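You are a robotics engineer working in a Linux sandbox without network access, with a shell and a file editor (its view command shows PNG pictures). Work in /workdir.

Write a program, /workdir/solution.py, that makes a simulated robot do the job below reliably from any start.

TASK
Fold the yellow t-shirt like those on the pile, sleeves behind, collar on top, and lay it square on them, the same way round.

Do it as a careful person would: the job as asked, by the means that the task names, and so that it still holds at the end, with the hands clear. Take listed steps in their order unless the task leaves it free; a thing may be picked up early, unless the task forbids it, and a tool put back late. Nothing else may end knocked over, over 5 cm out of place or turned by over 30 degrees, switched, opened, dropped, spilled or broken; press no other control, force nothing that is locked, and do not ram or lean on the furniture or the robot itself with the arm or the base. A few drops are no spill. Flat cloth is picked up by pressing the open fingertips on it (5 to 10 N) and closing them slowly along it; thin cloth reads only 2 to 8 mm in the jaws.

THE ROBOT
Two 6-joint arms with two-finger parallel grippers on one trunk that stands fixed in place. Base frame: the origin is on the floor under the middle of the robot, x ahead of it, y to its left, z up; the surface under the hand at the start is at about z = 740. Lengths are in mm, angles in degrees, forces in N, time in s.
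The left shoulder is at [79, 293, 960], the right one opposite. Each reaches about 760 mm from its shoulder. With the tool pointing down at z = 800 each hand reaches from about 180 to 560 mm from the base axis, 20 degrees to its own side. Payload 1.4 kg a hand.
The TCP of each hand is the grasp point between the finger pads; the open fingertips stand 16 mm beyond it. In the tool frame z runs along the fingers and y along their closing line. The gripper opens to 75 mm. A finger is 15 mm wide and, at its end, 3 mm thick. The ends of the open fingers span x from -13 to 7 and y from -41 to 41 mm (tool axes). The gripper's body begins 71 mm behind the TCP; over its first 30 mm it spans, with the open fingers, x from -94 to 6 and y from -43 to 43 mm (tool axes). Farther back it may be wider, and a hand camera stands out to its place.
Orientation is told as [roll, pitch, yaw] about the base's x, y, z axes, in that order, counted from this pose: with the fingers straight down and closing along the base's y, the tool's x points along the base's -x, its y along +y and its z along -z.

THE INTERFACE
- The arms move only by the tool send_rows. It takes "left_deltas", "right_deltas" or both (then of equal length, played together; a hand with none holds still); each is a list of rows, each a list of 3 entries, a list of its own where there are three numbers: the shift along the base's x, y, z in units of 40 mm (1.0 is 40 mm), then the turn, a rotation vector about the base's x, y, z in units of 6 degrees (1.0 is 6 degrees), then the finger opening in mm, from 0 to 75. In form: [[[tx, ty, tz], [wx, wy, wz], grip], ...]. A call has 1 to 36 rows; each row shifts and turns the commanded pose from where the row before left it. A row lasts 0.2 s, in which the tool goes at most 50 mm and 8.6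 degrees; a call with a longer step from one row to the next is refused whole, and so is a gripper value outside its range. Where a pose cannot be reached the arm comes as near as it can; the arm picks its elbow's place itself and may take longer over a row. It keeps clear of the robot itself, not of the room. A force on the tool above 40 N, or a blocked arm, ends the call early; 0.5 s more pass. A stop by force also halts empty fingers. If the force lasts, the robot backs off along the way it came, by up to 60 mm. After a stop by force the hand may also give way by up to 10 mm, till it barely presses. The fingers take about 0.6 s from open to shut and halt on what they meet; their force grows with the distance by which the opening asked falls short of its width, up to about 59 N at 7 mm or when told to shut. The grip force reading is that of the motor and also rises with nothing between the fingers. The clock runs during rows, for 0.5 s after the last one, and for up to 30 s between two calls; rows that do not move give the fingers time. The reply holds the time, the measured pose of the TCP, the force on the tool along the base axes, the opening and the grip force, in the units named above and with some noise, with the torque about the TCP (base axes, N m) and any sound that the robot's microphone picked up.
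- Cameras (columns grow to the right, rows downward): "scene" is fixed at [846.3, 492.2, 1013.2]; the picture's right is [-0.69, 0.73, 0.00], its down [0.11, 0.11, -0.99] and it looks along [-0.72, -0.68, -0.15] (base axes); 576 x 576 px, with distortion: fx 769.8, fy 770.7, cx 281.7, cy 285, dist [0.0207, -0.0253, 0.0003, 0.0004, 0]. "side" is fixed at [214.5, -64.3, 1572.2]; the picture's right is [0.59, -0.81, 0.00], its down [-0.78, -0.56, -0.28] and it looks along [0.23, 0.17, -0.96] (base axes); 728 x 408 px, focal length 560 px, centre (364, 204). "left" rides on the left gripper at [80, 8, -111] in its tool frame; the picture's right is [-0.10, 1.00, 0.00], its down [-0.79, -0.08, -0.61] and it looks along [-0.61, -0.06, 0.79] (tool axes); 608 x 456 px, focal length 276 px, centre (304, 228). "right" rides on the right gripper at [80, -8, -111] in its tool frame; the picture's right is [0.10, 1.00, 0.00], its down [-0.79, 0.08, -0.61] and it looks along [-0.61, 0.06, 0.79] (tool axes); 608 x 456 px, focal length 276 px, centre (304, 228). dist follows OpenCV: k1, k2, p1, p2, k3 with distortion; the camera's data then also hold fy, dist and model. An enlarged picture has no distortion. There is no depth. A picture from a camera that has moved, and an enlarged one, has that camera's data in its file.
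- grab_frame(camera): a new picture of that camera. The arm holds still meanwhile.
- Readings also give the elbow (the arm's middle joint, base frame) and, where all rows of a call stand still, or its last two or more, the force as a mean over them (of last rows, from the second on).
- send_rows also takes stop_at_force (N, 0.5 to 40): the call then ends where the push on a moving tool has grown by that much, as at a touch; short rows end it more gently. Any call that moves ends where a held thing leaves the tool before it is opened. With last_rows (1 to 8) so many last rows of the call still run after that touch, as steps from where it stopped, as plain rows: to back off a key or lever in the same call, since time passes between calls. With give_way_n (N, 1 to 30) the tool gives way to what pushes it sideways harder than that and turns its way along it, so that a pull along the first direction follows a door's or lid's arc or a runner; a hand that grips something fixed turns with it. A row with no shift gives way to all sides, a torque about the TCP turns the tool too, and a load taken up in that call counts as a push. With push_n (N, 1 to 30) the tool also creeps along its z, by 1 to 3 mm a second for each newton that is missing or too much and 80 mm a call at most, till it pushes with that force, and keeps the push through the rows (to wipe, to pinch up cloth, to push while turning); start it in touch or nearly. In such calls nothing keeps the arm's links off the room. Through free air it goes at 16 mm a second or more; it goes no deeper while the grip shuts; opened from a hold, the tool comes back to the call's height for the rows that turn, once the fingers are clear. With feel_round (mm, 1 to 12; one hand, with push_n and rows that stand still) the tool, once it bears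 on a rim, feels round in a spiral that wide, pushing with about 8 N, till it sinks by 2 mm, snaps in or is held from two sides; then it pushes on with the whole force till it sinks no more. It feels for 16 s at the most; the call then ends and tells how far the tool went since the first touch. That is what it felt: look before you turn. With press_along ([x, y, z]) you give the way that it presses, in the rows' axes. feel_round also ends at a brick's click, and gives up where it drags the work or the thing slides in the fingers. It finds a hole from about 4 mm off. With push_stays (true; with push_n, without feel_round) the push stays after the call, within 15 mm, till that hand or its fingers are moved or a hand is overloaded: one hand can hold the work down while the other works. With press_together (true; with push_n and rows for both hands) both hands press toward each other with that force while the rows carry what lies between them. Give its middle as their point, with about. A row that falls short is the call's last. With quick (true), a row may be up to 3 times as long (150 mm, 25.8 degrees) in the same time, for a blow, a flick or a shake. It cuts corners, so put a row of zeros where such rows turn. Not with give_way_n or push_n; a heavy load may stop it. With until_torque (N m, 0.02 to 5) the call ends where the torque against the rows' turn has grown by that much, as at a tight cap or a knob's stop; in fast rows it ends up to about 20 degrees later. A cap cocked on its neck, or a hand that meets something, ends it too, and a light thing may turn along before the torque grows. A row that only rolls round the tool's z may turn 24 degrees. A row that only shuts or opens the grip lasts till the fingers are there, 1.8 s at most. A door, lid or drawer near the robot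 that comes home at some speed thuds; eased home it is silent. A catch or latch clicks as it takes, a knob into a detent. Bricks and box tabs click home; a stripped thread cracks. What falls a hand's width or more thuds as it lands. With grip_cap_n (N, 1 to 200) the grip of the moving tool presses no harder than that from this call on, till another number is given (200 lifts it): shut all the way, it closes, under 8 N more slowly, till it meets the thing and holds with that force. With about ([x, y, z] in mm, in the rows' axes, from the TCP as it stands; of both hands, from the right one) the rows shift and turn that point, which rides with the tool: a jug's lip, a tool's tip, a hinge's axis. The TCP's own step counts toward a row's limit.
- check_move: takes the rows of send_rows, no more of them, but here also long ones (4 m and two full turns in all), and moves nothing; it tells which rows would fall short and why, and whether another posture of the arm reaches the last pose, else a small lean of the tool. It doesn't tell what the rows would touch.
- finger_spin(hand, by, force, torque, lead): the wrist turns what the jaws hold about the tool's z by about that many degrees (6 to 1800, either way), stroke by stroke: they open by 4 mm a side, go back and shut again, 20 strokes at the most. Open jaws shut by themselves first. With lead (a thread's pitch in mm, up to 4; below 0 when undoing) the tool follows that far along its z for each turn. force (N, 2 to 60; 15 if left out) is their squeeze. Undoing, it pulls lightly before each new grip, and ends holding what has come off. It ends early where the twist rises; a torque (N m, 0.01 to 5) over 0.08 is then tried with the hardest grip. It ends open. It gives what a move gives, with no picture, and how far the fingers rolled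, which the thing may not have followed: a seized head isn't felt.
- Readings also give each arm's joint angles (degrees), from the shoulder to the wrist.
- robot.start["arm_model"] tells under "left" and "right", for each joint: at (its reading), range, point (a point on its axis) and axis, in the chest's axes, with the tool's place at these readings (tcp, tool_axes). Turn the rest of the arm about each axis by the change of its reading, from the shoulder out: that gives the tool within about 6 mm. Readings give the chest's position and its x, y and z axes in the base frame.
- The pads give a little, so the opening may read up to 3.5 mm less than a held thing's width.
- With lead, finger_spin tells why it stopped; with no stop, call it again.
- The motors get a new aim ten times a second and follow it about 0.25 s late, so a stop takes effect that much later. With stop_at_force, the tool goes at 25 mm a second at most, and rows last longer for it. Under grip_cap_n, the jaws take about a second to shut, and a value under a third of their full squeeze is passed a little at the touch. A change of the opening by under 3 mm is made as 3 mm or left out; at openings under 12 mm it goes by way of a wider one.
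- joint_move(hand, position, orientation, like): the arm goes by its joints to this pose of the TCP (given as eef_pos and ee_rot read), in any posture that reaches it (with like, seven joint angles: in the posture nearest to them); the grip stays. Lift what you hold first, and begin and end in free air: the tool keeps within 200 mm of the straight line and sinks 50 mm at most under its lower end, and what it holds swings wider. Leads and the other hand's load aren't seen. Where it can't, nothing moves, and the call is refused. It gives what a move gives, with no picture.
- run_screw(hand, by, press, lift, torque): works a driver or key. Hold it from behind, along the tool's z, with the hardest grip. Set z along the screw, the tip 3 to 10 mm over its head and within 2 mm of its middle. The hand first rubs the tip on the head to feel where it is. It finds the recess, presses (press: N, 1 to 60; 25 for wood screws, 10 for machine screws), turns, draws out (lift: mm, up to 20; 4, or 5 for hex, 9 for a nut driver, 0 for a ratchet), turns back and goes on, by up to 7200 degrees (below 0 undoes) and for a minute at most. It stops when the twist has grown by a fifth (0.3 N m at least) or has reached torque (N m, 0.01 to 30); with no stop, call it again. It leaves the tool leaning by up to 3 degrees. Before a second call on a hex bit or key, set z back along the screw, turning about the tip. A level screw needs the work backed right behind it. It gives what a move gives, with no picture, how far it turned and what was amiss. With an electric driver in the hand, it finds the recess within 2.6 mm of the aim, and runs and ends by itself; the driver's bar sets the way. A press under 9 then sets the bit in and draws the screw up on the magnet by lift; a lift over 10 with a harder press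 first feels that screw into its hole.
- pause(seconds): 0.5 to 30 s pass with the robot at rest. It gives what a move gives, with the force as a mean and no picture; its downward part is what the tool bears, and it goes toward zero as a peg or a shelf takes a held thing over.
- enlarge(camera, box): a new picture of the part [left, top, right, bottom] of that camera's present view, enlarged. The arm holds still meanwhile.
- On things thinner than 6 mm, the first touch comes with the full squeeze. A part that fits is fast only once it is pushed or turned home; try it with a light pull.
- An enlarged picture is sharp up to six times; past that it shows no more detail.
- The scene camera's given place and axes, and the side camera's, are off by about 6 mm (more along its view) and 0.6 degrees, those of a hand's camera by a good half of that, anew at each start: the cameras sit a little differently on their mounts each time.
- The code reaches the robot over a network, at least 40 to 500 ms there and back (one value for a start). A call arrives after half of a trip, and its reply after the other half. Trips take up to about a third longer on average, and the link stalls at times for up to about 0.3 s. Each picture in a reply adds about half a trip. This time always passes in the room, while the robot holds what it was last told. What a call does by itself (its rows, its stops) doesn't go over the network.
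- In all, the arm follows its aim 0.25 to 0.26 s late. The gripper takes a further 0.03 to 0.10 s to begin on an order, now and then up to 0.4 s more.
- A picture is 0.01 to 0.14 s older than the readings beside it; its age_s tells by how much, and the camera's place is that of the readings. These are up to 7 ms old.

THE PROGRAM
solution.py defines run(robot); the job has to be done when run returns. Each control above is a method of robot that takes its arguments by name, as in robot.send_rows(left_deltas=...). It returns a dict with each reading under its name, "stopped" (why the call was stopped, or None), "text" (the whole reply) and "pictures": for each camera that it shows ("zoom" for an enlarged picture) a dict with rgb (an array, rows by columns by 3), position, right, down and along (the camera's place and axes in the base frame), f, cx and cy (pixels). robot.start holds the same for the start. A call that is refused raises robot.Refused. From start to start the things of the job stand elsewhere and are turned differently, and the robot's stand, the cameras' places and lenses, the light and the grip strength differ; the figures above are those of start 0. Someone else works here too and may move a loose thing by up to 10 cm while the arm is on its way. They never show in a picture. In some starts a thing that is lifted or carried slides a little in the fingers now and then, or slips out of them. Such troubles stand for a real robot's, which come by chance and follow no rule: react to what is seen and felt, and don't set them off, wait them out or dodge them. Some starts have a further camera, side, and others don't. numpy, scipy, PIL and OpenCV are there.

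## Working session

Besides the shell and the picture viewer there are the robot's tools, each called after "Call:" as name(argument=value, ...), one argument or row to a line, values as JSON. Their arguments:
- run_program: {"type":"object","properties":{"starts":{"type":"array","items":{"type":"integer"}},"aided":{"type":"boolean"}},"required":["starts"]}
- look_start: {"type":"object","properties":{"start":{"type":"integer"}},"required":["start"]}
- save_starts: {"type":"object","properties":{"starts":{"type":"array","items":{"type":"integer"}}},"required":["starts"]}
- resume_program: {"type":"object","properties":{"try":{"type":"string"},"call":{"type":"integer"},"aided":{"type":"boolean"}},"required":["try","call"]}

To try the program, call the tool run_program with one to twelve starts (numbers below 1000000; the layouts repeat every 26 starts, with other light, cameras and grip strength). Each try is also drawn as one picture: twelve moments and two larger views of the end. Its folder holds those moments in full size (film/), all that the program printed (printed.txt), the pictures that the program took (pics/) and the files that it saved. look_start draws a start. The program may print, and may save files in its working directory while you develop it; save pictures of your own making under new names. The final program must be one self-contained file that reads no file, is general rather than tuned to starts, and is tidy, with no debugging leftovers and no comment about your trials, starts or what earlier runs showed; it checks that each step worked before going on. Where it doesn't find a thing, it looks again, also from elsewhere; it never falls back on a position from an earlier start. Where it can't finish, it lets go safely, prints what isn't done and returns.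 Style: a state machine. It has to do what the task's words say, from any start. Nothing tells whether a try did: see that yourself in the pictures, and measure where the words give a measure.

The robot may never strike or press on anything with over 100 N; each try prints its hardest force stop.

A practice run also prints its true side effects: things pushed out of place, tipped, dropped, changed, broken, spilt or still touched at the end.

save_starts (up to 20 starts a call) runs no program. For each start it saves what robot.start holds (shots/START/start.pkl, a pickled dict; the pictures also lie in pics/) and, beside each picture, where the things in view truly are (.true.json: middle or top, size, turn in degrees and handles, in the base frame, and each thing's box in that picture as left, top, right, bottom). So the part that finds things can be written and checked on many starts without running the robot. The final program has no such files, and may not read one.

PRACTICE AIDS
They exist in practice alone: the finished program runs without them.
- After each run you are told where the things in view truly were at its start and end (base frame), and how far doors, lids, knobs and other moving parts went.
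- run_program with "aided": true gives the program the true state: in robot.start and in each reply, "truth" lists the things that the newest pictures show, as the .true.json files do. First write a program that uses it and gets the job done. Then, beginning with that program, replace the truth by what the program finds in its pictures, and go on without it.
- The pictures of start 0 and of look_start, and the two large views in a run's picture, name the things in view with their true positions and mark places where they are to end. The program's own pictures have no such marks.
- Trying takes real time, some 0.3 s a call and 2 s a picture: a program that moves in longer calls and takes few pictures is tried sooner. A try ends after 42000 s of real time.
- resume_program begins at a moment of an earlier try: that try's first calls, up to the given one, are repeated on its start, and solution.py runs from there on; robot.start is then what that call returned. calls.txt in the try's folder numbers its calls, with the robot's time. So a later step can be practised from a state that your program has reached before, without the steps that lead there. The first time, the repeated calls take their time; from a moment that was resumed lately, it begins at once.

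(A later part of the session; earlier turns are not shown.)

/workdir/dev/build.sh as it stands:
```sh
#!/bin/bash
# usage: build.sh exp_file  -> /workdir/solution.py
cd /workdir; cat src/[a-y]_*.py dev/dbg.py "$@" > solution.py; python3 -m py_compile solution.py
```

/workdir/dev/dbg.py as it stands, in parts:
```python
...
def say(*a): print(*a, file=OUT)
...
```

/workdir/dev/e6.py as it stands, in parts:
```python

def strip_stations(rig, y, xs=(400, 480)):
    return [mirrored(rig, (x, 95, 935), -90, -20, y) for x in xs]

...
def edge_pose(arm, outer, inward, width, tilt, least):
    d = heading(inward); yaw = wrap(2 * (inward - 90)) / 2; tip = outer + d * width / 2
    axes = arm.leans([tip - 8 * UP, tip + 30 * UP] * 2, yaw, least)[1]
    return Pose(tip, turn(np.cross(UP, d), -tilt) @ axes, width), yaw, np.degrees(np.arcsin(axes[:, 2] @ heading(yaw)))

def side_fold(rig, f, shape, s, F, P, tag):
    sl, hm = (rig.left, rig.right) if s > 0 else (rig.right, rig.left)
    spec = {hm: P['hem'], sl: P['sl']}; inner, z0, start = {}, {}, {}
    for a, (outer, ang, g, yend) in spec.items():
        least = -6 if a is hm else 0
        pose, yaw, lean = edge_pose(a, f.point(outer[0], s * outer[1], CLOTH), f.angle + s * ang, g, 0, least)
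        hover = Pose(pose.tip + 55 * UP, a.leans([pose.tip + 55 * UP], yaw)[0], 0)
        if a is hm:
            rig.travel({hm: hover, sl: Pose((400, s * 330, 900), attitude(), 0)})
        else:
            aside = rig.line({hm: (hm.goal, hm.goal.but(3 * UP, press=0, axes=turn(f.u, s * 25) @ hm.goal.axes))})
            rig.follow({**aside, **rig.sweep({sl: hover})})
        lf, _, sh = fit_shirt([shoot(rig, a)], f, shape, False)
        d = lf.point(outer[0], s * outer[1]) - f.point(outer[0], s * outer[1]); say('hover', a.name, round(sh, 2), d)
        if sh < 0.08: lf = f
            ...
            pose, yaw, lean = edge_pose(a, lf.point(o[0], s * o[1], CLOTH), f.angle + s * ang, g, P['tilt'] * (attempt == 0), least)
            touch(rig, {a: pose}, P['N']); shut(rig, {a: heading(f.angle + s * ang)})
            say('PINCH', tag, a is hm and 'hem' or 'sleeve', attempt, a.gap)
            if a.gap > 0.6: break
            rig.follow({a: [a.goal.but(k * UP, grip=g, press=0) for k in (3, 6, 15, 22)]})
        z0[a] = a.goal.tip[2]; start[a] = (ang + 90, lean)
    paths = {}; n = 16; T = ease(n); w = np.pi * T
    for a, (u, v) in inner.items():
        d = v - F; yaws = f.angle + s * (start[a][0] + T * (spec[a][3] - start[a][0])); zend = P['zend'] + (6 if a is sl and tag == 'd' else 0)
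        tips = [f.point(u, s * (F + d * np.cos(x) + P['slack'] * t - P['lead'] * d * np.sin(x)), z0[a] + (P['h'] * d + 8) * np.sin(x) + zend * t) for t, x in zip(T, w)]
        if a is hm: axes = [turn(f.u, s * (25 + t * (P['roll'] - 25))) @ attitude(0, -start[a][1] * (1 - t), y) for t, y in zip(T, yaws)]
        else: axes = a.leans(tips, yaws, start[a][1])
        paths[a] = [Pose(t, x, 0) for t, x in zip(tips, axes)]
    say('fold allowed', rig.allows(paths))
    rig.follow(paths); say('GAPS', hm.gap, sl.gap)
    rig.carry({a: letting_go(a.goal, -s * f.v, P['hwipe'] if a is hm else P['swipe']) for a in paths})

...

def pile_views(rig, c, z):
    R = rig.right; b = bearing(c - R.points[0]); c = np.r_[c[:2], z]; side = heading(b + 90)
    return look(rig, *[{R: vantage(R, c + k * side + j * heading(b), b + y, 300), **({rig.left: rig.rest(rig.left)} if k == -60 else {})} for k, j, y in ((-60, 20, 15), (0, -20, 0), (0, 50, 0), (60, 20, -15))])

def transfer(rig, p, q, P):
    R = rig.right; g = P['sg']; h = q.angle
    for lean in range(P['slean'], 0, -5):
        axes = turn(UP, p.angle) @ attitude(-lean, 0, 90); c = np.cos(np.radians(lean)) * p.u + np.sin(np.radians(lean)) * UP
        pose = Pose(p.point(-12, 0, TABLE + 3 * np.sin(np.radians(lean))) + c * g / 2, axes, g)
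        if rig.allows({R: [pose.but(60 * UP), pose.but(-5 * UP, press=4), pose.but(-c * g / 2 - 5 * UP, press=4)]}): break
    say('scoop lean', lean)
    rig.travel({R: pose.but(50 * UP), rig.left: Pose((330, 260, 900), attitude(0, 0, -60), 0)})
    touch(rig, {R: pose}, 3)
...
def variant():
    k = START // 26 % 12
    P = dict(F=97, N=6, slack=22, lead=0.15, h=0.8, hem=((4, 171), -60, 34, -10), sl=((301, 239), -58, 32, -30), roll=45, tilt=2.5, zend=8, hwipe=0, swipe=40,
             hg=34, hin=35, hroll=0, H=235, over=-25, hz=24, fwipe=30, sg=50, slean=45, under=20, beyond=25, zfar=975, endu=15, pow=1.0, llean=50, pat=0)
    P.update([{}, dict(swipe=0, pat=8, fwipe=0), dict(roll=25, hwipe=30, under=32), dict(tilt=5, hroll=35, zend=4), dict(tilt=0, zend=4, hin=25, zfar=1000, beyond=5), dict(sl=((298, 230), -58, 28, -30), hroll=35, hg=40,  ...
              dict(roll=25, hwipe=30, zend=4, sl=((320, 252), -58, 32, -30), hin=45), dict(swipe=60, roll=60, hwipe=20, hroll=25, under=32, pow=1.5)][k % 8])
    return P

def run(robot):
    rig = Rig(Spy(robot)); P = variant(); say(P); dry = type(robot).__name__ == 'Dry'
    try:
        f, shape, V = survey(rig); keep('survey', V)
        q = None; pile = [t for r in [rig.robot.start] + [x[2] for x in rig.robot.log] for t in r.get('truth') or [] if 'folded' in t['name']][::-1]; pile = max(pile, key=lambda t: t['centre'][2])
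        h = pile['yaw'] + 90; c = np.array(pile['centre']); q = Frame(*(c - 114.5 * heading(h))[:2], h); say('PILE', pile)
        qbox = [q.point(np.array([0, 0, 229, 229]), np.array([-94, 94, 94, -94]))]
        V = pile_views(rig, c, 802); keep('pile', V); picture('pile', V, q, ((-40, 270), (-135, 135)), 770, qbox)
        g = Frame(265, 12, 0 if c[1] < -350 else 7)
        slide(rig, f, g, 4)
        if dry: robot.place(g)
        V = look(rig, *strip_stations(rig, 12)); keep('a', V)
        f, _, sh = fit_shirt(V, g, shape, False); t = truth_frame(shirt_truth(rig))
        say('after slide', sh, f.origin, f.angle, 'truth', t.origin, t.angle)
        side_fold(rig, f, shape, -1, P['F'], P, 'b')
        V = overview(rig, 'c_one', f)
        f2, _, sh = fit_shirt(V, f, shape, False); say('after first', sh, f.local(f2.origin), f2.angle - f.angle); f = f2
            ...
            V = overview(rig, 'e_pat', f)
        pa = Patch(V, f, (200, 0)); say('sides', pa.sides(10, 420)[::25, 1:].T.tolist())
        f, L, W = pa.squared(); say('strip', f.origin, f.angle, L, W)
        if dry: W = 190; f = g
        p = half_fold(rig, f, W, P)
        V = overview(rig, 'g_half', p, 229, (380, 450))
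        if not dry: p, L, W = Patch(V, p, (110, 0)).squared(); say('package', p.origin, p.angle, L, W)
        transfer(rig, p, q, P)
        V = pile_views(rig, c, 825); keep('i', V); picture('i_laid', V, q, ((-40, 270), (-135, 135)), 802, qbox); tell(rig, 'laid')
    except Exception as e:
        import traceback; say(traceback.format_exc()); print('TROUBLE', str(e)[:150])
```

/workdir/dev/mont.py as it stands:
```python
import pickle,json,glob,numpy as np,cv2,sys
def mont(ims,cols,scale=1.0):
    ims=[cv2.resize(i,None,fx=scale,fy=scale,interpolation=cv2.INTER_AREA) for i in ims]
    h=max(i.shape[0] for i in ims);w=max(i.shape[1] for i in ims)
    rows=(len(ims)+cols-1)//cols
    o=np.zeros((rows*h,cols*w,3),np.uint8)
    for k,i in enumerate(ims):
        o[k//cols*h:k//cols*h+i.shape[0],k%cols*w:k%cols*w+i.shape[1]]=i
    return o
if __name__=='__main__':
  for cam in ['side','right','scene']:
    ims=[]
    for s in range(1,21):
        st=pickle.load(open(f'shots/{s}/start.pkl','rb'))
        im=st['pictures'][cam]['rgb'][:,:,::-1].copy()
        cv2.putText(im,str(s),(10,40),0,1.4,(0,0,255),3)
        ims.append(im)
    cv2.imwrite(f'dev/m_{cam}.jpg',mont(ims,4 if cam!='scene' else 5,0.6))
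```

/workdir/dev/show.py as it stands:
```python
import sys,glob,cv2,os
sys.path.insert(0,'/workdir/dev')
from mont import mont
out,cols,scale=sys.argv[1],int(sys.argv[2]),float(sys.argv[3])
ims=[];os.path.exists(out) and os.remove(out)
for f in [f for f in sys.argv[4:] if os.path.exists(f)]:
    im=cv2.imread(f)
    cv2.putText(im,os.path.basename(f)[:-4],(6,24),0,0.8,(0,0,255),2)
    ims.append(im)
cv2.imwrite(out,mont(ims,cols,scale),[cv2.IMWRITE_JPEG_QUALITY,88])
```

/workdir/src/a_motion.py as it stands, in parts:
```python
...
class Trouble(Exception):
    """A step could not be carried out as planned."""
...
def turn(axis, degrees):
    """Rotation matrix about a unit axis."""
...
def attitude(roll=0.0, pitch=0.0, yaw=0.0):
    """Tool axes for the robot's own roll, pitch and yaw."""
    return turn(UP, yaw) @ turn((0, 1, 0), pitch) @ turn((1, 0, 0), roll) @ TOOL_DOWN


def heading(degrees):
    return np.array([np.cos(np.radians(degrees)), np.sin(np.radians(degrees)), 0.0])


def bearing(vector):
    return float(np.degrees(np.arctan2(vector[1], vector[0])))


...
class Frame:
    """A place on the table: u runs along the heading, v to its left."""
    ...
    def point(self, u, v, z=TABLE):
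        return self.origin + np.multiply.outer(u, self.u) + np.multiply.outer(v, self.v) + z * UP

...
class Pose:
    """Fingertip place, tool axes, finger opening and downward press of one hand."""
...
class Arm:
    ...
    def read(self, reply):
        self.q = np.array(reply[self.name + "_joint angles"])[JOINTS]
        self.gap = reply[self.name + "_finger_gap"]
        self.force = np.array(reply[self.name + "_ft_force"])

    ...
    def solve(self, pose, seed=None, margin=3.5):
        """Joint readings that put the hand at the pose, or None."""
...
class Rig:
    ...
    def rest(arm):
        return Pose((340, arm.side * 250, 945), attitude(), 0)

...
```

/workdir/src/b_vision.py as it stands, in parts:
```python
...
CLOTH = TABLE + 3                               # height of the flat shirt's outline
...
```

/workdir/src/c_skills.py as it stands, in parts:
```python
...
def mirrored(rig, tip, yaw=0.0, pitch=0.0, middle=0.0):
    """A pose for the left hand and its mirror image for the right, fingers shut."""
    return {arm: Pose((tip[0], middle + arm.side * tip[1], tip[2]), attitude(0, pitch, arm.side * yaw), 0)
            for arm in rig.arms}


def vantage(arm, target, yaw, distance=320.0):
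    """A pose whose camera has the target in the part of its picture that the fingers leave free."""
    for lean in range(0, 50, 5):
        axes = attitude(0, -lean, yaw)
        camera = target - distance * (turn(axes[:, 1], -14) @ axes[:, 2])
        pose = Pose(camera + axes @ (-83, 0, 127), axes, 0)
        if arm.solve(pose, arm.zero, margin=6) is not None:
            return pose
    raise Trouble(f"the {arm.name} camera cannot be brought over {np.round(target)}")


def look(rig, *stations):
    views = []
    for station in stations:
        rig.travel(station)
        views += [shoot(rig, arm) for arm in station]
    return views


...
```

```bash
cd /workdir/runs; for s in 625 654 681 711 738 764 793 821; do echo == $s; grep -E 'PINCH|hover|GAPS|RELIEF|after|fold v|allowed' 014_start$s/out.txt | cut -c1-110 | tr '\n' ';'; echo; grep '  #' 014_start$s/out.txt | tail -2 | sed -E 's/F\[[^]]*\]//g' | cut -c1-130; grep -E '^    (rig|touch|shut)' 014_start$s/out.txt | head -2 | cut -c1-80; done; python3 ../dev/show.py /workdir/dev/v.jpg 4 1 014_start{625,654,681,738,764,793}/c_one.jpg 014_start{625,821}/pile.jpg
```

```text
== 625
RELIEF pile [24.0 28.0 38.0 54.0];after slide 0.9626168224299065 [264.7 22.0 0.0] -0.4320942693871797 truth [269.0 20.5 0.0] 0.06631453001016441;hover left 0.27 [4.7 -3.0 0.0];PINCH b hem 0 2.8;hover right 0.19 [-1.4 -3.3 0.0];PINCH b sleeve 0 2.9;fold allowed True;GAPS 2.8 2.8;RELIEF c_one [12.0 16.0 22.0 28.0];after first 0.5280373831775701 [-5.7 -25.7] 2.1531857562418373;fold v [-81.0 -83.0 -81.0 -79.0 -81.0 -79.0 -75.0 -73.0 -67.0];hover right 0.25 [-4.5 1.2 0.0];
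  #85 send_ t=90.2 r [260.4 158.0 796.6] [-1.5 -7.0 35.2] g34.0   
  #86 send_ t=91.3 r [257.3 152.9 764.2] [-2.6 -5.5 35.1] g34.0   ["row 2 (row 2: the arm would meet the robot's body; short by 3.
    touch(rig, {a: pose}, P['N']); shut(rig, {a: heading(f.angle + s * ang)})
    rig.go({arm: pose.but(press=force) for arm, pose in poses.items()}, speed=8)
== 654
RELIEF pile [22.0 24.0 66.0 68.0];after slide 0.9579439252336449 [266.2 26.5 0.0] -1.8639229070381131 truth [275.0 27.5 0.0] -2.7168588444985167;hover left 0.21 [2.4 0.1 0.0];PINCH b hem 0 1.4;hover right 0.19 [-3.4 0.7 0.0];PINCH b sleeve 0 2.9;fold allowed True;GAPS 1.3 2.9;RELIEF c_one [4.0 12.0 20.0 42.0];after first 0.5 [-2.5 -14.2] 0.9320604191941121;fold v [-87.0 -87.0 -87.0 -85.0 -87.0 -87.0 -89.0 -91.0 -87.0];hover right 0.22 [-3.4 4.4 0.0];
  #83 send_ t=92.8 r [277.6 170.9 791.2] [-1.2 -11.7 27.9] g33.9   
  #84 send_ t=93.9 r [275.7 167.4 770.8] [-2.4 -10.6 27.9] g33.9   ["row 2 (row 2: the arm would meet the robot's body; short by 1
    touch(rig, {a: pose}, P['N']); shut(rig, {a: heading(f.angle + s * ang)})
    rig.go({arm: pose.but(press=force) for arm, pose in poses.items()}, speed=8)
== 681
RELIEF pile [24.0 28.0 30.0 36.0];after slide 0.9392523364485982 [259.7 5.6 0.0] 9.502540229739664 truth [262.0 8.5 0.0] 9.375263160855818;hover left 0.28 [5.1 -1.6 0.0];PINCH b hem 0 2.0;hover right 0.2 [-4.9 -3.6 0.0];PINCH b sleeve 0 3.0;fold allowed True;GAPS 2.0 3.0;RELIEF c_one [10.0 16.0 22.0 28.0];after first 0.5186915887850467 [-7.7 -15.9] 3.219730696925719;fold v [-79.0 -81.0 -81.0 -81.0 -79.0 -75.0 -73.0 -73.0 -69.0];hover right 0.12 [0.1 4.5 0.0];
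  #83 send_ t=78.1 r [226.1 141.8 784.6] [-2.1 -0.2 39.5] g34.0   
  #84 send_ t=79.1 r [229.0 147.4 769.7] [-1.5 -1.4 39.3] g34.0   ["row 2 (row 2: the arm would meet the robot's body; short by 12
    touch(rig, {a: pose}, P['N']); shut(rig, {a: heading(f.angle + s * ang)})
    rig.go({arm: pose.but(press=force) for arm, pose in poses.items()}, speed=8)
== 711
RELIEF pile [24.0 28.0 30.0 66.0];after slide 0.9252336448598131 [258.9 7.4 0.0] 9.047056328826049 truth [259.5 2.5 0.0] 7.215091103142125;hover left 0.3 [-0.8 -0.5 0.0];
  #57 send_ t=46.1 l [279.1 -167.7 790.5] [3.4 -10.6 -23.3] g34.1   
  #58 send_ t=47.1 l [276.6 -162.3 770.6] [4.5 -9.7 -23.5] g34.1   ["row 2 (row 2: the arm would meet the robot's body; short by 1
    touch(rig, {a: pose}, P['N']); shut(rig, {a: heading(f.angle + s * ang)})
    rig.go({arm: pose.but(press=force) for arm, pose in poses.items()}, speed=8)
== 738
RELIEF pile [30.0 32.0 66.0 68.0];after slide 0.9626168224299065 [262.0 5.3 0.0] 1.954892332846357 truth [258.0 4.0 0.0] 1.8476102659945959;hover left 0.29 [-1.0 2.4 0.0];PINCH b hem 0 2.7;hover right 0.2 [2.4 -1.3 0.0];PINCH b sleeve 0 3.2;fold allowed True;GAPS 2.4 3.2;RELIEF c_one [12.0 16.0 20.0 24.0];after first 0.5794392523364486 [-4.2 -6.5] 0.09509087044802356;fold v [-91.0 -91.0 -91.0 -91.0 -93.0 -89.0 -85.0 -83.0 -79.0];hover right 0.3 [-0.0 -2.4 0.0];
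  #82 send_ t=81.6 r [258.0 145.9 784.6] [-0.9 -5.3 33.1] g34.0   
  #83 send_ t=82.8 r [255.3 139.3 759.5] [-1.6 -4.1 33.8] g34.0   ["row 3 (row 3: the arm would meet the robot's body; short by 11
    touch(rig, {a: pose}, P['N']); shut(rig, {a: heading(f.angle + s * ang)})
    rig.go({arm: pose.but(press=force) for arm, pose in poses.items()}, speed=8)
== 764
RELIEF pile [26.0 28.0 30.0 36.0];after slide 0.9345794392523364 [265.7 3.8 0.0] 2.2073286260484233 truth [260.5 2.0 0.0] 1.9863406958821992;hover left 0.29 [-1.1 0.1 0.0];PINCH b hem 0 2.2;hover right 0.2 [-2.1 -1.5 0.0];PINCH b sleeve 0 4.2;fold allowed True;GAPS 2.2 3.8;RELIEF c_one [10.0 16.0 24.0 50.0];after first 0.5747663551401869 [-5.8 -6.0] -0.45303001269190935;fold v [-87.0 -85.0 -85.0 -85.0 -85.0 -83.0 -83.0 -83.0 -81.0];hover right 0.25 [-0.7 1.5 0.0];
  #81 send_ t=91.8 r [261.6 145.4 784.4] [-3.1 -4.3 33.4] g33.9   
  #82 send_ t=92.9 r [259.6 141.5 760.3] [-3.8 -3.4 33.3] g33.9   ["row 2 (row 2: the arm would meet the robot's body; short by 4.
    touch(rig, {a: pose}, P['N']); shut(rig, {a: heading(f.angle + s * ang)})
    rig.go({arm: pose.but(press=force) for arm, pose in poses.items()}, speed=8)
== 793
RELIEF pile [18.0 22.0 32.0 58.0];after slide 0.9065420560747663 [258.7 9.3 0.0] 3.825768889332286 truth [273.5 1.5 0.0] 2.338668001137045;hover left 0.27 [1.4 -1.7 0.0];PINCH b hem 0 1.6;hover right 0.2 [-6.3 -3.4 0.0];PINCH b sleeve 0 3.2;fold allowed True;GAPS 1.6 3.0;RELIEF c_one [14.0 24.0 50.0 66.0];after first 0.5280373831775701 [-8.6 13.6] 0.09717992542651244;fold v [-81.0 -87.0 -89.0 -87.0 -85.0 -83.0 -85.0 -83.0 -79.0];hover right 0.23 [-6.0 -6.0 0.0];
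  #82 send_ t=84.2 r [256.8 177.3 788.7] [-2.2 -12.9 31.2] g34.0   
  #83 send_ t=85.0 r [255.7 178.3 784.6] [-2.4 -12.6 31.2] g34.0   ["row 1 (row 1: the arm would meet the robot's body; short by 7
    touch(rig, {a: pose}, P['N']); shut(rig, {a: heading(f.angle + s * ang)})
    rig.go({arm: pose.but(press=force) for arm, pose in poses.items()}, speed=8)
== 821
RELIEF pile [16.0 20.0 28.0 56.0];after slide 0.9392523364485982 [263.9 -11.0 0.0] 3.13568183774099 truth [277.5 -12.5 0.0] 2.9780206519497523;hover left 0.23 [3.0 -0.8 0.0];
  #57 send_ t=45.8 l [285.3 -177.2 791.3] [1.3 -16.2 -25.6] g33.8   
  #58 send_ t=46.5 l [284.9 -177.7 784.8] [1.4 -16.0 -25.6] g33.8   ["row 1 (row 1: the arm would meet the robot's body; short by 
    touch(rig, {a: pose}, P['N']); shut(rig, {a: heading(f.angle + s * ang)})
    rig.go({arm: pose.but(press=force) for arm, pose in poses.items()}, speed=8)
```

View /workdir/dev/v.jpg

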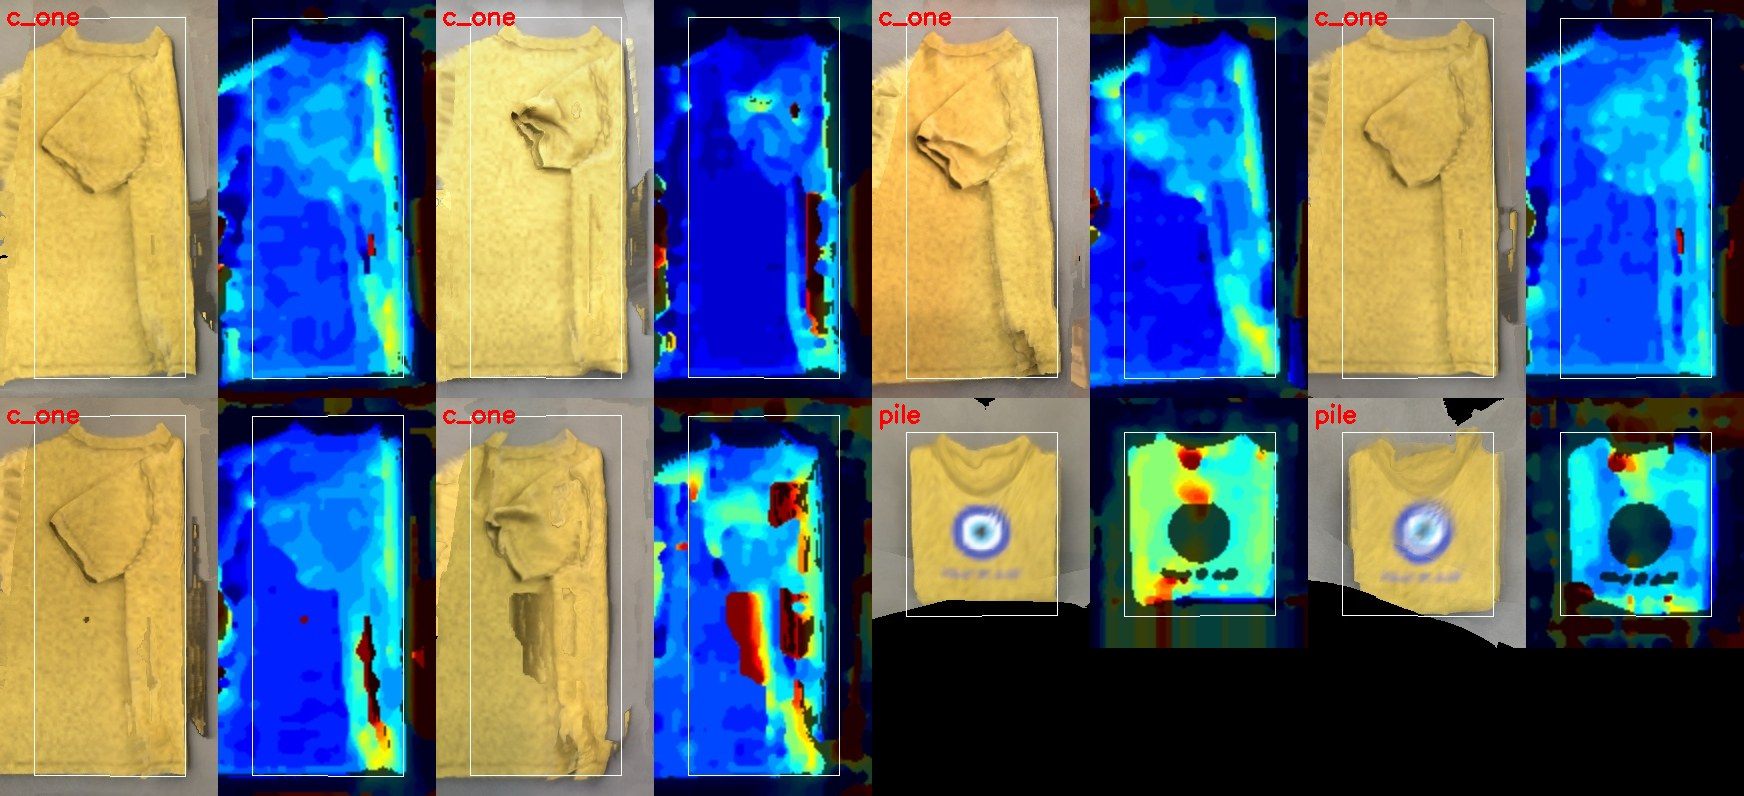

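```bash
cd /workdir/runs; for s in 625 738; do awk '/hover left/{f=1} /GAPS/{f=0} f' 014_start$s/out.txt | sed -E 's/send_ //' | cut -c1-175; done; python3 ../dev/show.py /workdir/dev/v.jpg 3 0.8 $(ls 014_start625/pics/*left.png | tail -4 | head -3) $(ls 014_start625/pics/*right.png | tail -4 | head -3)
```

```text
hover left 0.27 [4.7 -3.0 0.0]
  #55 t=50.5 l [277.4 -133.5 794.0] [3.7 -3.4 -28.1] g34.0 F[-2.0 7.1 0.2]  
  #56 t=51.6 l [279.0 -137.8 797.0] [3.3 -4.3 -28.1] g34.0 F[-2.2 5.0 0.6]  
  #57 t=52.7 l [277.4 -134.2 790.2] [3.9 -3.8 -28.2] g34.0 F[-1.0 1.7 0.6]  
  #58 t=54.2 l [276.0 -132.6 760.6] [4.3 -3.2 -28.3] g34.0 F[1.6 -2.4 10.7]  
  #59 t=55.1 l [276.1 -132.8 760.3] [4.3 -3.1 -28.2] g34.0 F[-4.1 7.6 7.1]  
  #60 t=57.4 l [283.4 -124.8 761.3] [3.5 -3.7 -28.3] g2.8 F[1.3 -7.1 7.7]  
PINCH b hem 0 2.8
  #61 t=59.6 l [288.6 -120.4 761.0] [-19.5 -14.9 -24.3] g2.8 F[0.8 -2.1 1.3] r [566.4 -196.3 825.3] [0.8 -14.8 -27.6] g0.0 F[-6.5 -1.2 -1.2]  
hover right 0.19 [-1.4 -3.3 0.0]
  #63 t=61.0 r [565.1 -206.6 790.0] [2.1 -13.0 -30.0] g32.0 F[0.3 -0.5 1.3]  
  #64 t=62.1 r [568.7 -203.6 790.0] [3.1 -13.4 -29.8] g32.0 F[0.5 0.3 0.1]  
  #65 t=63.2 r [564.0 -204.1 790.8] [2.5 -12.5 -29.7] g32.0 F[-2.3 -0.1 -1.7]  
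  #66 t=64.6 r [559.7 -203.7 757.6] [1.7 -11.2 -29.4] g31.9 F[0.3 -0.3 6.0]  
  #67 t=65.5 r [560.4 -204.9 757.2] [1.7 -11.4 -29.4] g31.8 F[3.3 -1.2 8.9]  
  #68 t=67.8 r [568.5 -194.6 757.8] [1.6 -11.2 -29.5] g2.9 F[-6.5 -2.6 7.1]  
PINCH b sleeve 0 2.9
fold allowed True
  #70 t=72.2 l [289.5 -48.2 755.4] [-43.1 8.2 9.1] g2.8 F[-0.2 -0.3 3.8] r [580.0 13.3 768.8] [-2.0 -34.0 32.8] g2.8 F[0.7 0.7 2.5]  
hover left 0.29 [-1.0 2.4 0.0]
  #56 t=48.0 l [269.6 -142.4 793.0] [-0.3 -4.2 -26.3] g34.0 F[-3.3 5.2 -0.7]  
  #57 t=49.3 l [266.0 -135.8 761.7] [0.7 -2.7 -26.8] g34.0 F[-0.9 -0.4 5.9]  
  #58 t=50.1 l [266.1 -136.4 761.3] [0.7 -2.7 -26.8] g34.0 F[-4.5 6.0 7.3]  
  #59 t=52.4 l [271.6 -128.9 762.3] [-1.2 -3.2 -26.8] g2.7 F[1.0 -5.0 6.8]  
PINCH b hem 0 2.7
  #60 t=54.5 l [276.0 -124.4 762.6] [-24.0 -15.5 -22.2] g2.4 F[-0.1 -1.7 0.5] r [565.8 -203.6 818.0] [-0.5 -13.0 -27.1] g0.0 F[-6.4 -1.1 -0.7]  
hover right 0.2 [2.4 -1.3 0.0]
  #62 t=55.9 r [564.3 -207.6 781.1] [-1.4 -12.5 -28.6] g32.1 F[-1.5 1.3 0.6]  
  #63 t=56.9 r [568.9 -208.2 781.4] [-0.9 -13.2 -28.4] g32.1 F[-5.4 0.8 0.7]  
  #64 t=58.0 r [569.3 -208.0 784.2] [-0.9 -13.2 -28.5] g32.1 F[-4.3 -0.6 0.1]  
  #65 t=59.2 r [560.8 -209.3 757.1] [-1.9 -11.7 -28.6] g31.9 F[-0.2 -0.2 9.4]  
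  #66 t=60.0 r [562.8 -208.9 757.1] [-1.7 -11.8 -28.5] g31.9 F[-5.3 -1.2 8.1]  
  #67 t=62.3 r [569.4 -199.7 757.3] [-2.4 -11.9 -28.1] g3.2 F[-6.7 -1.8 7.1]  
PINCH b sleeve 0 3.2
fold allowed True
  #69 t=66.6 l [278.9 -58.3 758.9] [-45.2 9.3 8.7] g2.4 F[-0.6 0.7 3.7] r [565.9 4.5 761.2] [-0.7 -29.0 32.7] g3.2 F[-0.6 0.2 3.2]  
```

View /workdir/dev/v.jpg

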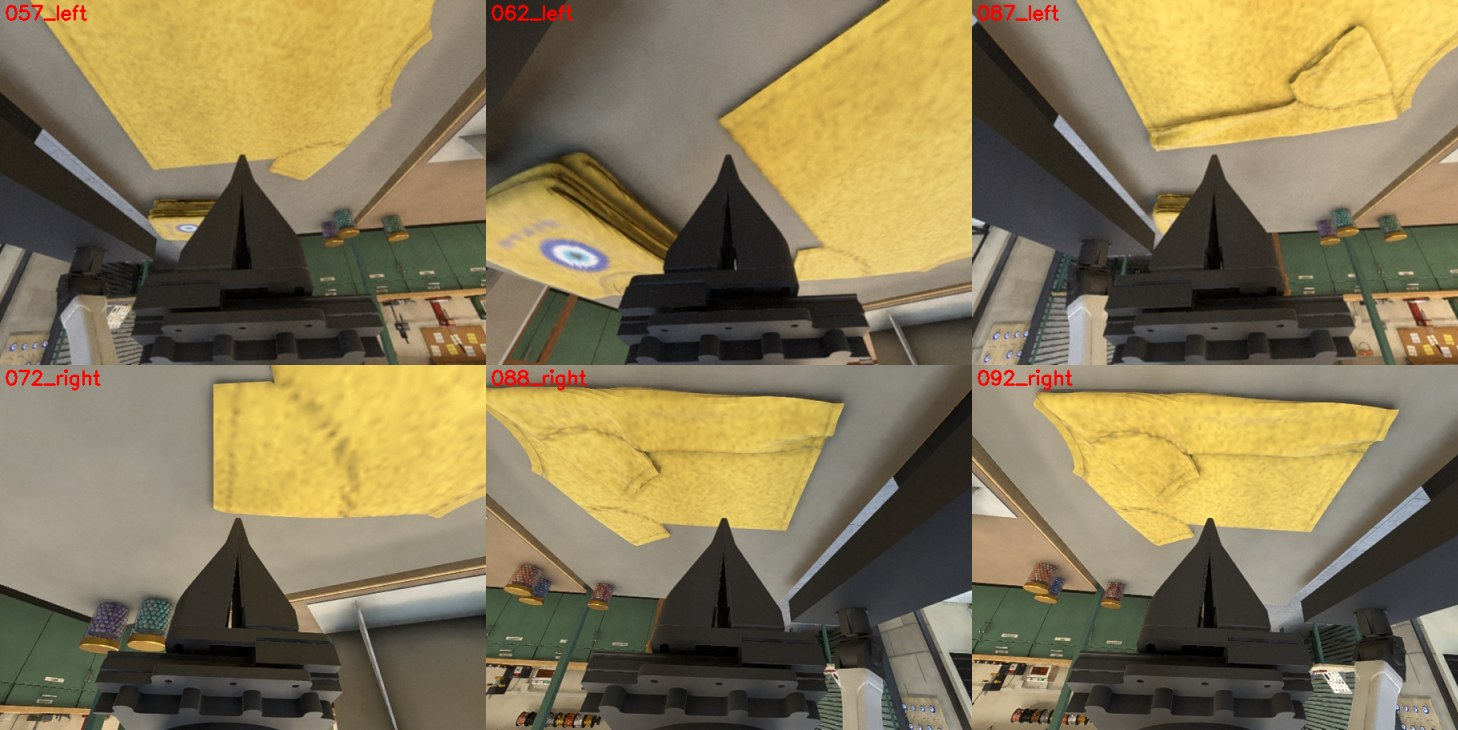

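```bash
cd /workdir; python3 - <<'E'
s=open('src/c_skills.py').read()
old=s[s.index("def vantage("):s.index("def look(")]
new='''def vantage(arm, target, yaw, distance):
    """A pose whose camera has the target in the part of its picture that the fingers leave free."""
    across = heading(bearing(target - arm.points[0]) + 90)
    for lean in sorted(range(-20, 55, 5), key=abs):
        axes = turn(across, -lean) @ attitude(0, 0, yaw)
        camera = target - distance * (turn(axes[:, 1], -20) @ axes[:, 2])
        pose = Pose(camera + axes @ (-83, 0, 127), axes, 0)
        if arm.solve(pose, arm.zero, margin=6) is not None:
            return pose
    raise Trouble(f"the {arm.name} camera cannot be brought over {np.round(target)}")


'''
s=s.replace(old,new); open('src/c_skills.py','w').write(s)
s=open('dev/e6.py').read()
s=s.replace("mirrored(rig, (x, 95, 935), -90, -20, y)","mirrored(rig, (x, 110, 935), -90, -18, y)").replace("xs=(400, 480)","xs=(410, 480)")
old=s[s.index("def pile_views("):s.index("def transfer(")]
new='''def pile_views(rig, c, z, h):
    R = rig.right; c = np.r_[c[:2], z]; b = bearing(c - R.points[0]); S = []
    for side, k in ((1, -1), (1, 1), (-1, 1), (-1, -1)):
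        S.append({R: vantage(R, c + 35 * k * heading(b), b - side * 80, 330)})
    S[0][rig.left] = rig.rest(rig.left)
    return look(rig, *S)

'''
s=s.replace(old,new).replace("pile_views(rig, c, 802)","pile_views(rig, c, 802, h)").replace("pile_views(rig, c, 825)","pile_views(rig, c, 825, h)")
s=s.replace("""        pose, yaw, lean = edge_pose(a, f.point(outer[0], s * outer[1], CLOTH), f.angle + s * ang, g, 0, least)
""","""        for ang in (ang, ang + 8, ang + 16, ang + 26, ang + 36):
            pose, yaw, lean = edge_pose(a, f.point(outer[0], s * outer[1], CLOTH), f.angle + s * ang, g, 0, least)
            if a is sl or (pose.tip + pose.axes @ (83, 0, -127))[0] > 204: break
        say('ang', ang)
""")
s=s.replace("d = v - F; yaws","F = Fs[a is sl]; d = v - F; yaws").replace("def side_fold(rig, f, shape, s, F, P, tag):","def side_fold(rig, f, shape, s, Fs, P, tag):")
s=s.replace("(P['h'] * d + 8) * np.sin(x)","(P['h'] * d + P['h0']) * np.sin(x)").replace("P['lead'] * d * np.sin(x)","(P['lead'] * d + P['l0']) * np.sin(x)")
s=s.replace("P = dict(F=97,","P = dict(F=(104, 108), h0=8, l0=0,").replace("swipe=40,","swipe=35,")
s=s.replace("Frame(265, 12, 0 if c[1] < -350 else 7)","Frame(280, 12, 0) if c[1] < -350 else Frame(286, 8, 7)")
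old=s[s.index("    P.update([{}"):s.index("    return P\n")]
new='''    P.update([{}, dict(pat=8, l0=10, h0=4), dict(hwipe=25, under=32, l0=10, h0=4), dict(hroll=35, l0=16), dict(hin=25, zfar=1000, beyond=5, fwipe=0), dict(hroll=35, hg=40, pat=14),
              dict(hin=45, hwipe=25, l0=10, h0=0, under=32), dict(roll=60, hroll=25, under=32, pow=1.5, l0=16, h0=4)][k % 8])
'''
s=s.replace(old,new)
open('dev/e6.py','w').write(s)
E
dev/build.sh dev/x_slide.py dev/e6.py; for n in 625 654 681 711 738 764 793 821 19 ; do python3 dev/dry.py $n; grep -v '  #' /tmp/dry/000_start$n/out.txt | grep -E '^ang|lean [0-9]|Error|Trouble|line ' | cut -c1-200 | tr '\n' ';'; done
```

```text
dry 625 sim 155 s, real 7 s
ang -60;ang -58;ang -52;ang -58;scoop lean 45;need lean 10 15;lay lean 30;dry 654 sim 203 s, real 9 s
ang -60;ang -58;ang -52;ang -58;scoop lean 45;need lean 20 30;lay lean 45;dry 681 sim 156 s, real 8 s
ang -60;ang -58;ang -52;ang -58;scoop lean 45;need lean 10 20;lay lean 30;dry 711 sim 159 s, real 8 s
ang -60;ang -58;ang -52;ang -58;scoop lean 45;need lean 15 20;lay lean 35;dry 738 sim 156 s, real 7 s
ang -60;ang -58;ang -52;ang -58;scoop lean 45;need lean 15 20;lay lean 50;dry 764 sim 209 s, real 8 s
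ang -60;ang -58;ang -52;ang -58;scoop lean 45;need lean 15 25;lay lean 50;dry 793 sim 154 s, real 7 s
ang -60;ang -58;ang -52;ang -58;scoop lean 45;need lean 10 20;lay lean 50;dry 821 sim 158 s, real 7 s
ang -60;ang -58;ang -52;ang -58;scoop lean 45;need lean 20 25;lay lean 50;dry 19 sim 156 s, real 7 s
ang -60;ang -58;ang -52;ang -58;scoop lean 45;need lean 55 60;lay lean 50;
```

Call:
run_program(
  starts=[625,654,681,711,738,764,793,821],
  aided=true,
)

```text
start 625: the program ran to its end; ended at 198 s after 164 calls; force stops 0; side effects: wj tee is still touched; picture: runs/015_start625/film.png
truly, at the start (base frame, mm): yellow t-shirt middle [446.0, 55.0, 742.0], its own corners (two of the hem, then the upper outer ends) [[226.0, -126.0, 742.0], [204.0, 206.0, 742.0], [544.0, 315.0, 743.0], [577.0, -189.0, 743.0]], the middle of its top edge [648.0, 69.0, 742.0], 100% lying open; folded yellow t-shirt middle [297.0, -369.0, 792.0], turned -99.0 degrees; folded yellow t-shirt middle [299.0, -382.0, 771.0], turned -98.0 degrees; folded yellow t-shirt middle [305.0, -378.0, 750.0], turned -101.0 degrees
truly, at the end (base frame, mm): yellow t-shirt middle [290.0, -358.0, 819.0], its own corners (two of the hem, then the upper outer ends) [[430.0, -305.0, 805.0], [379.0, -424.0, 804.0], [302.0, -313.0, 824.0], [314.0, -392.0, 837.0]], the middle of its top edge [384.0, -397.0, 806.0], 26% lying open; folded yellow t-shirt middle [297.0, -368.0, 792.0], turned -99.0 degrees; folded yellow t-shirt middle [299.0, -382.0, 771.0], turned -98.0 degrees; folded yellow t-shirt middle [305.0, -378.0, 750.0], turned -101.0 degrees
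TROUBLE right hand out of reach, approached as far as the arm can: row 16 (row 16: the arm would meet the robot's body; short by 4.0 mm and 0.0 degrees)

start 654: the program ran to its end; ended at 269 s after 195 calls; force stops 0; side effects: none; picture: runs/015_start654/film.png
truly, at the start (base frame, mm): yellow t-shirt middle [430.0, 33.0, 742.0], its own corners (two of the hem, then the upper outer ends) [[202.0, -138.0, 742.0], [195.0, 195.0, 742.0], [540.0, 288.0, 743.0], [550.0, -217.0, 743.0]], the middle of its top edge [633.0, 37.0, 742.0], 100% lying open; folded yellow t-shirt middle [444.0, -409.0, 792.0], turned -104.0 degrees; folded yellow t-shirt middle [445.0, -422.0, 771.0], turned -103.0 degrees; folded yellow t-shirt middle [451.0, -415.0, 750.0], turned -106.0 degrees
truly, at the end (base frame, mm): yellow t-shirt middle [439.0, -402.0, 821.0], its own corners (two of the hem, then the upper outer ends) [[499.0, -407.0, 804.0], [493.0, -466.0, 804.0], [446.0, -362.0, 813.0], [529.0, -368.0, 804.0]], the middle of its top edge [528.0, -441.0, 812.0], 26% lying open; folded yellow t-shirt middle [444.0, -409.0, 792.0], turned -104.0 degrees; folded yellow t-shirt middle [445.0, -422.0, 771.0], turned -103.0 degrees

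start 681: the program ran to its end; ended at 148 s after 146 calls; force stops 1, the hardest at 41 N; side effects: wj tee is still touched; picture: runs/015_start681/film.png
truly, at the start (base frame, mm): yellow t-shirt middle [464.0, 90.0, 742.0], its own corners (two of the hem, then the upper outer ends) [[223.0, -62.0, 742.0], [243.0, 270.0, 742.0], [594.0, 335.0, 743.0], [563.0, -169.0, 743.0]], the middle of its top edge [666.0, 78.0, 742.0], 100% lying open; folded yellow t-shirt middle [368.0, -347.0, 792.0], turned -96.0 degrees; folded yellow t-shirt middle [370.0, -358.0, 771.0], turned -95.0 degrees; folded yellow t-shirt middle [376.0, -354.0, 750.0], turned -98.0 degrees
truly, at the end (base frame, mm): yellow t-shirt middle [405.0, 29.0, 753.0], its own corners (two of the hem, then the upper outer ends) [[518.0, 2.0, 761.0], [503.0, 113.0, 748.0], [432.0, -4.0, 765.0], [434.0, -16.0, 757.0]], the middle of its top edge [507.0, 66.0, 742.0], 27% lying open; folded yellow t-shirt middle [376.0, -354.0, 750.0], turned -98.0 degrees; folded yellow t-shirt middle [368.0, -347.0, 792.0], turned -96.0 degrees; folded yellow t-shirt middle [370.0, -358.0, 771.0], turned -95.0 degrees
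TROUBLE stopped in row 3 (right hand): the force on the tool passed its limit at 41 N (the readings are from after the stop); the commanded pose is now the me

start 711: the program ran to its end; ended at 36 s after 42 calls; force stops 0; side effects: none; picture: runs/015_start711/film.png
truly, at the start (base frame, mm): yellow t-shirt middle [453.0, 81.0, 742.0], its own corners (two of the hem, then the upper outer ends) [[289.0, -152.0, 742.0], [179.0, 163.0, 742.0], [479.0, 357.0, 743.0], [644.0, -120.0, 743.0]], the middle of its top edge [644.0, 148.0, 742.0], 100% lying open; folded yellow t-shirt middle [415.0, -348.0, 792.0], turned -107.0 degrees; folded yellow t-shirt middle [415.0, -359.0, 771.0], turned -106.0 degrees; folded yellow t-shirt middle [422.0, -353.0, 750.0], turned -108.0 degrees
truly, at the end (base frame, mm): yellow t-shirt middle [453.0, 81.0, 742.0], its own corners (two of the hem, then the upper outer ends) [[289.0, -152.0, 742.0], [179.0, 163.0, 742.0], [479.0, 357.0, 743.0], [644.0, -120.0, 743.0]], the middle of its top edge [644.0, 148.0, 742.0], 100% lying open; folded yellow t-shirt middle [415.0, -348.0, 792.0], turned -107.0 degrees; folded yellow t-shirt middle [415.0, -359.0, 771.0], turned -106.0 degrees; folded yellow t-shirt middle [422.0, -353.0, 750.0], turned -108.0 degrees
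TROUBLE the right hand finds no clear way to [627.0 14.0 803.0]

start 738: the program ran to its end; ended at 191 s after 169 calls; force stops 0; side effects: none; picture: runs/015_start738/film.png
truly, at the start (base frame, mm): yellow t-shirt middle [490.0, 60.0, 742.0], its own corners (two of the hem, then the upper outer ends) [[323.0, -171.0, 742.0], [217.0, 145.0, 742.0], [519.0, 336.0, 743.0], [678.0, -143.0, 743.0]], the middle of its top edge [682.0, 124.0, 742.0], 100% lying open; folded yellow t-shirt middle [399.0, -399.0, 792.0], turned -95.0 degrees; folded yellow t-shirt middle [402.0, -410.0, 771.0], turned -94.0 degrees; folded yellow t-shirt middle [408.0, -406.0, 750.0], turned -97.0 degrees
truly, at the end (base frame, mm): yellow t-shirt middle [400.0, -394.0, 822.0], its own corners (two of the hem, then the upper outer ends) [[470.0, -327.0, 810.0], [428.0, -464.0, 804.0], [458.0, -374.0, 803.0], [466.0, -356.0, 804.0]], the middle of its top edge [493.0, -404.0, 821.0], 25% lying open; folded yellow t-shirt middle [399.0, -399.0, 792.0], turned -95.0 degrees; folded yellow t-shirt middle [402.0, -410.0, 771.0], turned -94.0 degrees

start 764: the program ran to its end; ended at 147 s after 111 calls; force stops 1, the hardest at 48 N; side effects: wj tee is still touched; picture: runs/015_start764/film.png
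truly, at the start (base frame, mm): yellow t-shirt middle [490.0, 60.0, 742.0], its own corners (two of the hem, then the upper outer ends) [[323.0, -171.0, 742.0], [217.0, 145.0, 742.0], [519.0, 336.0, 743.0], [678.0, -143.0, 743.0]], the middle of its top edge [682.0, 124.0, 742.0], 100% lying open; folded yellow t-shirt middle [399.0, -399.0, 792.0], turned -95.0 degrees; folded yellow t-shirt middle [402.0, -410.0, 771.0], turned -94.0 degrees; folded yellow t-shirt middle [408.0, -406.0, 750.0], turned -97.0 degrees
truly, at the end (base frame, mm): yellow t-shirt middle [488.0, 15.0, 748.0], its own corners (two of the hem, then the upper outer ends) [[276.0, -74.0, 759.0], [271.0, 52.0, 762.0], [602.0, -24.0, 756.0], [607.0, 24.0, 755.0]], the middle of its top edge [681.0, 43.0, 742.0], 54% lying open; folded yellow t-shirt middle [408.0, -406.0, 750.0], turned -97.0 degrees; folded yellow t-shirt middle [399.0, -399.0, 792.0], turned -95.0 degrees; folded yellow t-shirt middle [402.0, -410.0, 771.0], turned -94.0 degrees
TROUBLE stopped in row 9 (right hand): the force on the tool passed its limit at 48 N (the readings are from after the stop); the commanded pose is now the me

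start 793: the program ran to its end; ended at 142 s after 119 calls; force stops 0; side effects: wj tee is still touched; picture: runs/015_start793/film.png
truly, at the start (base frame, mm): yellow t-shirt middle [487.0, 62.0, 742.0], its own corners (two of the hem, then the upper outer ends) [[233.0, -67.0, 742.0], [284.0, 262.0, 742.0], [640.0, 294.0, 743.0], [561.0, -205.0, 743.0]], the middle of its top edge [687.0, 31.0, 742.0], 100% lying open; folded yellow t-shirt middle [371.0, -384.0, 792.0], turned -90.0 degrees; folded yellow t-shirt middle [377.0, -390.0, 771.0], turned -88.0 degrees; folded yellow t-shirt middle [380.0, -386.0, 750.0], turned -91.0 degrees
truly, at the end (base frame, mm): yellow t-shirt middle [492.0, 16.0, 748.0], its own corners (two of the hem, then the upper outer ends) [[292.0, -86.0, 743.0], [286.0, 48.0, 766.0], [577.0, -37.0, 757.0], [604.0, 43.0, 758.0]], the middle of its top edge [693.0, 28.0, 742.0], 53% lying open; folded yellow t-shirt middle [371.0, -384.0, 792.0], turned -90.0 degrees; folded yellow t-shirt middle [380.0, -386.0, 750.0], turned -91.0 degrees; folded yellow t-shirt middle [377.0, -390.0, 771.0], turned -88.0 degrees
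TROUBLE right hand out of reach, approached as far as the arm can: row 1 (row 1: the arm would meet the other arm; short by 4.0 mm and 1.0 degrees)

start 821: the program ran to its end; ended at 132 s after 120 calls; force stops 1, the hardest at 40 N; side effects: wj tee is still touched; picture: runs/015_start821/film.png
truly, at the start (base frame, mm): yellow t-shirt middle [441.0, -20.0, 742.0], its own corners (two of the hem, then the upper outer ends) [[193.0, -161.0, 742.0], [228.0, 170.0, 742.0], [581.0, 219.0, 743.0], [529.0, -283.0, 743.0]], the middle of its top edge [643.0, -41.0, 742.0], 100% lying open; folded yellow t-shirt middle [388.0, -470.0, 792.0], turned -91.0 degrees; folded yellow t-shirt middle [393.0, -477.0, 771.0], turned -90.0 degrees; folded yellow t-shirt middle [397.0, -473.0, 750.0], turned -92.0 degrees
truly, at the end (base frame, mm): yellow t-shirt middle [507.0, 12.0, 749.0], its own corners (two of the hem, then the upper outer ends) [[295.0, -55.0, 750.0], [303.0, 51.0, 761.0], [620.0, -8.0, 779.0], [634.0, 35.0, 757.0]], the middle of its top edge [697.0, 45.0, 742.0], 47% lying open; folded yellow t-shirt middle [388.0, -470.0, 792.0], turned -91.0 degrees; folded yellow t-shirt middle [397.0, -473.0, 750.0], turned -92.0 degrees; folded yellow t-shirt middle [393.0, -477.0, 771.0], turned -90.0 degrees
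TROUBLE stopped in row 3 (right hand): the force on the tool passed its limit at 40 N (the readings are from after the stop); the commanded pose is now the me
```

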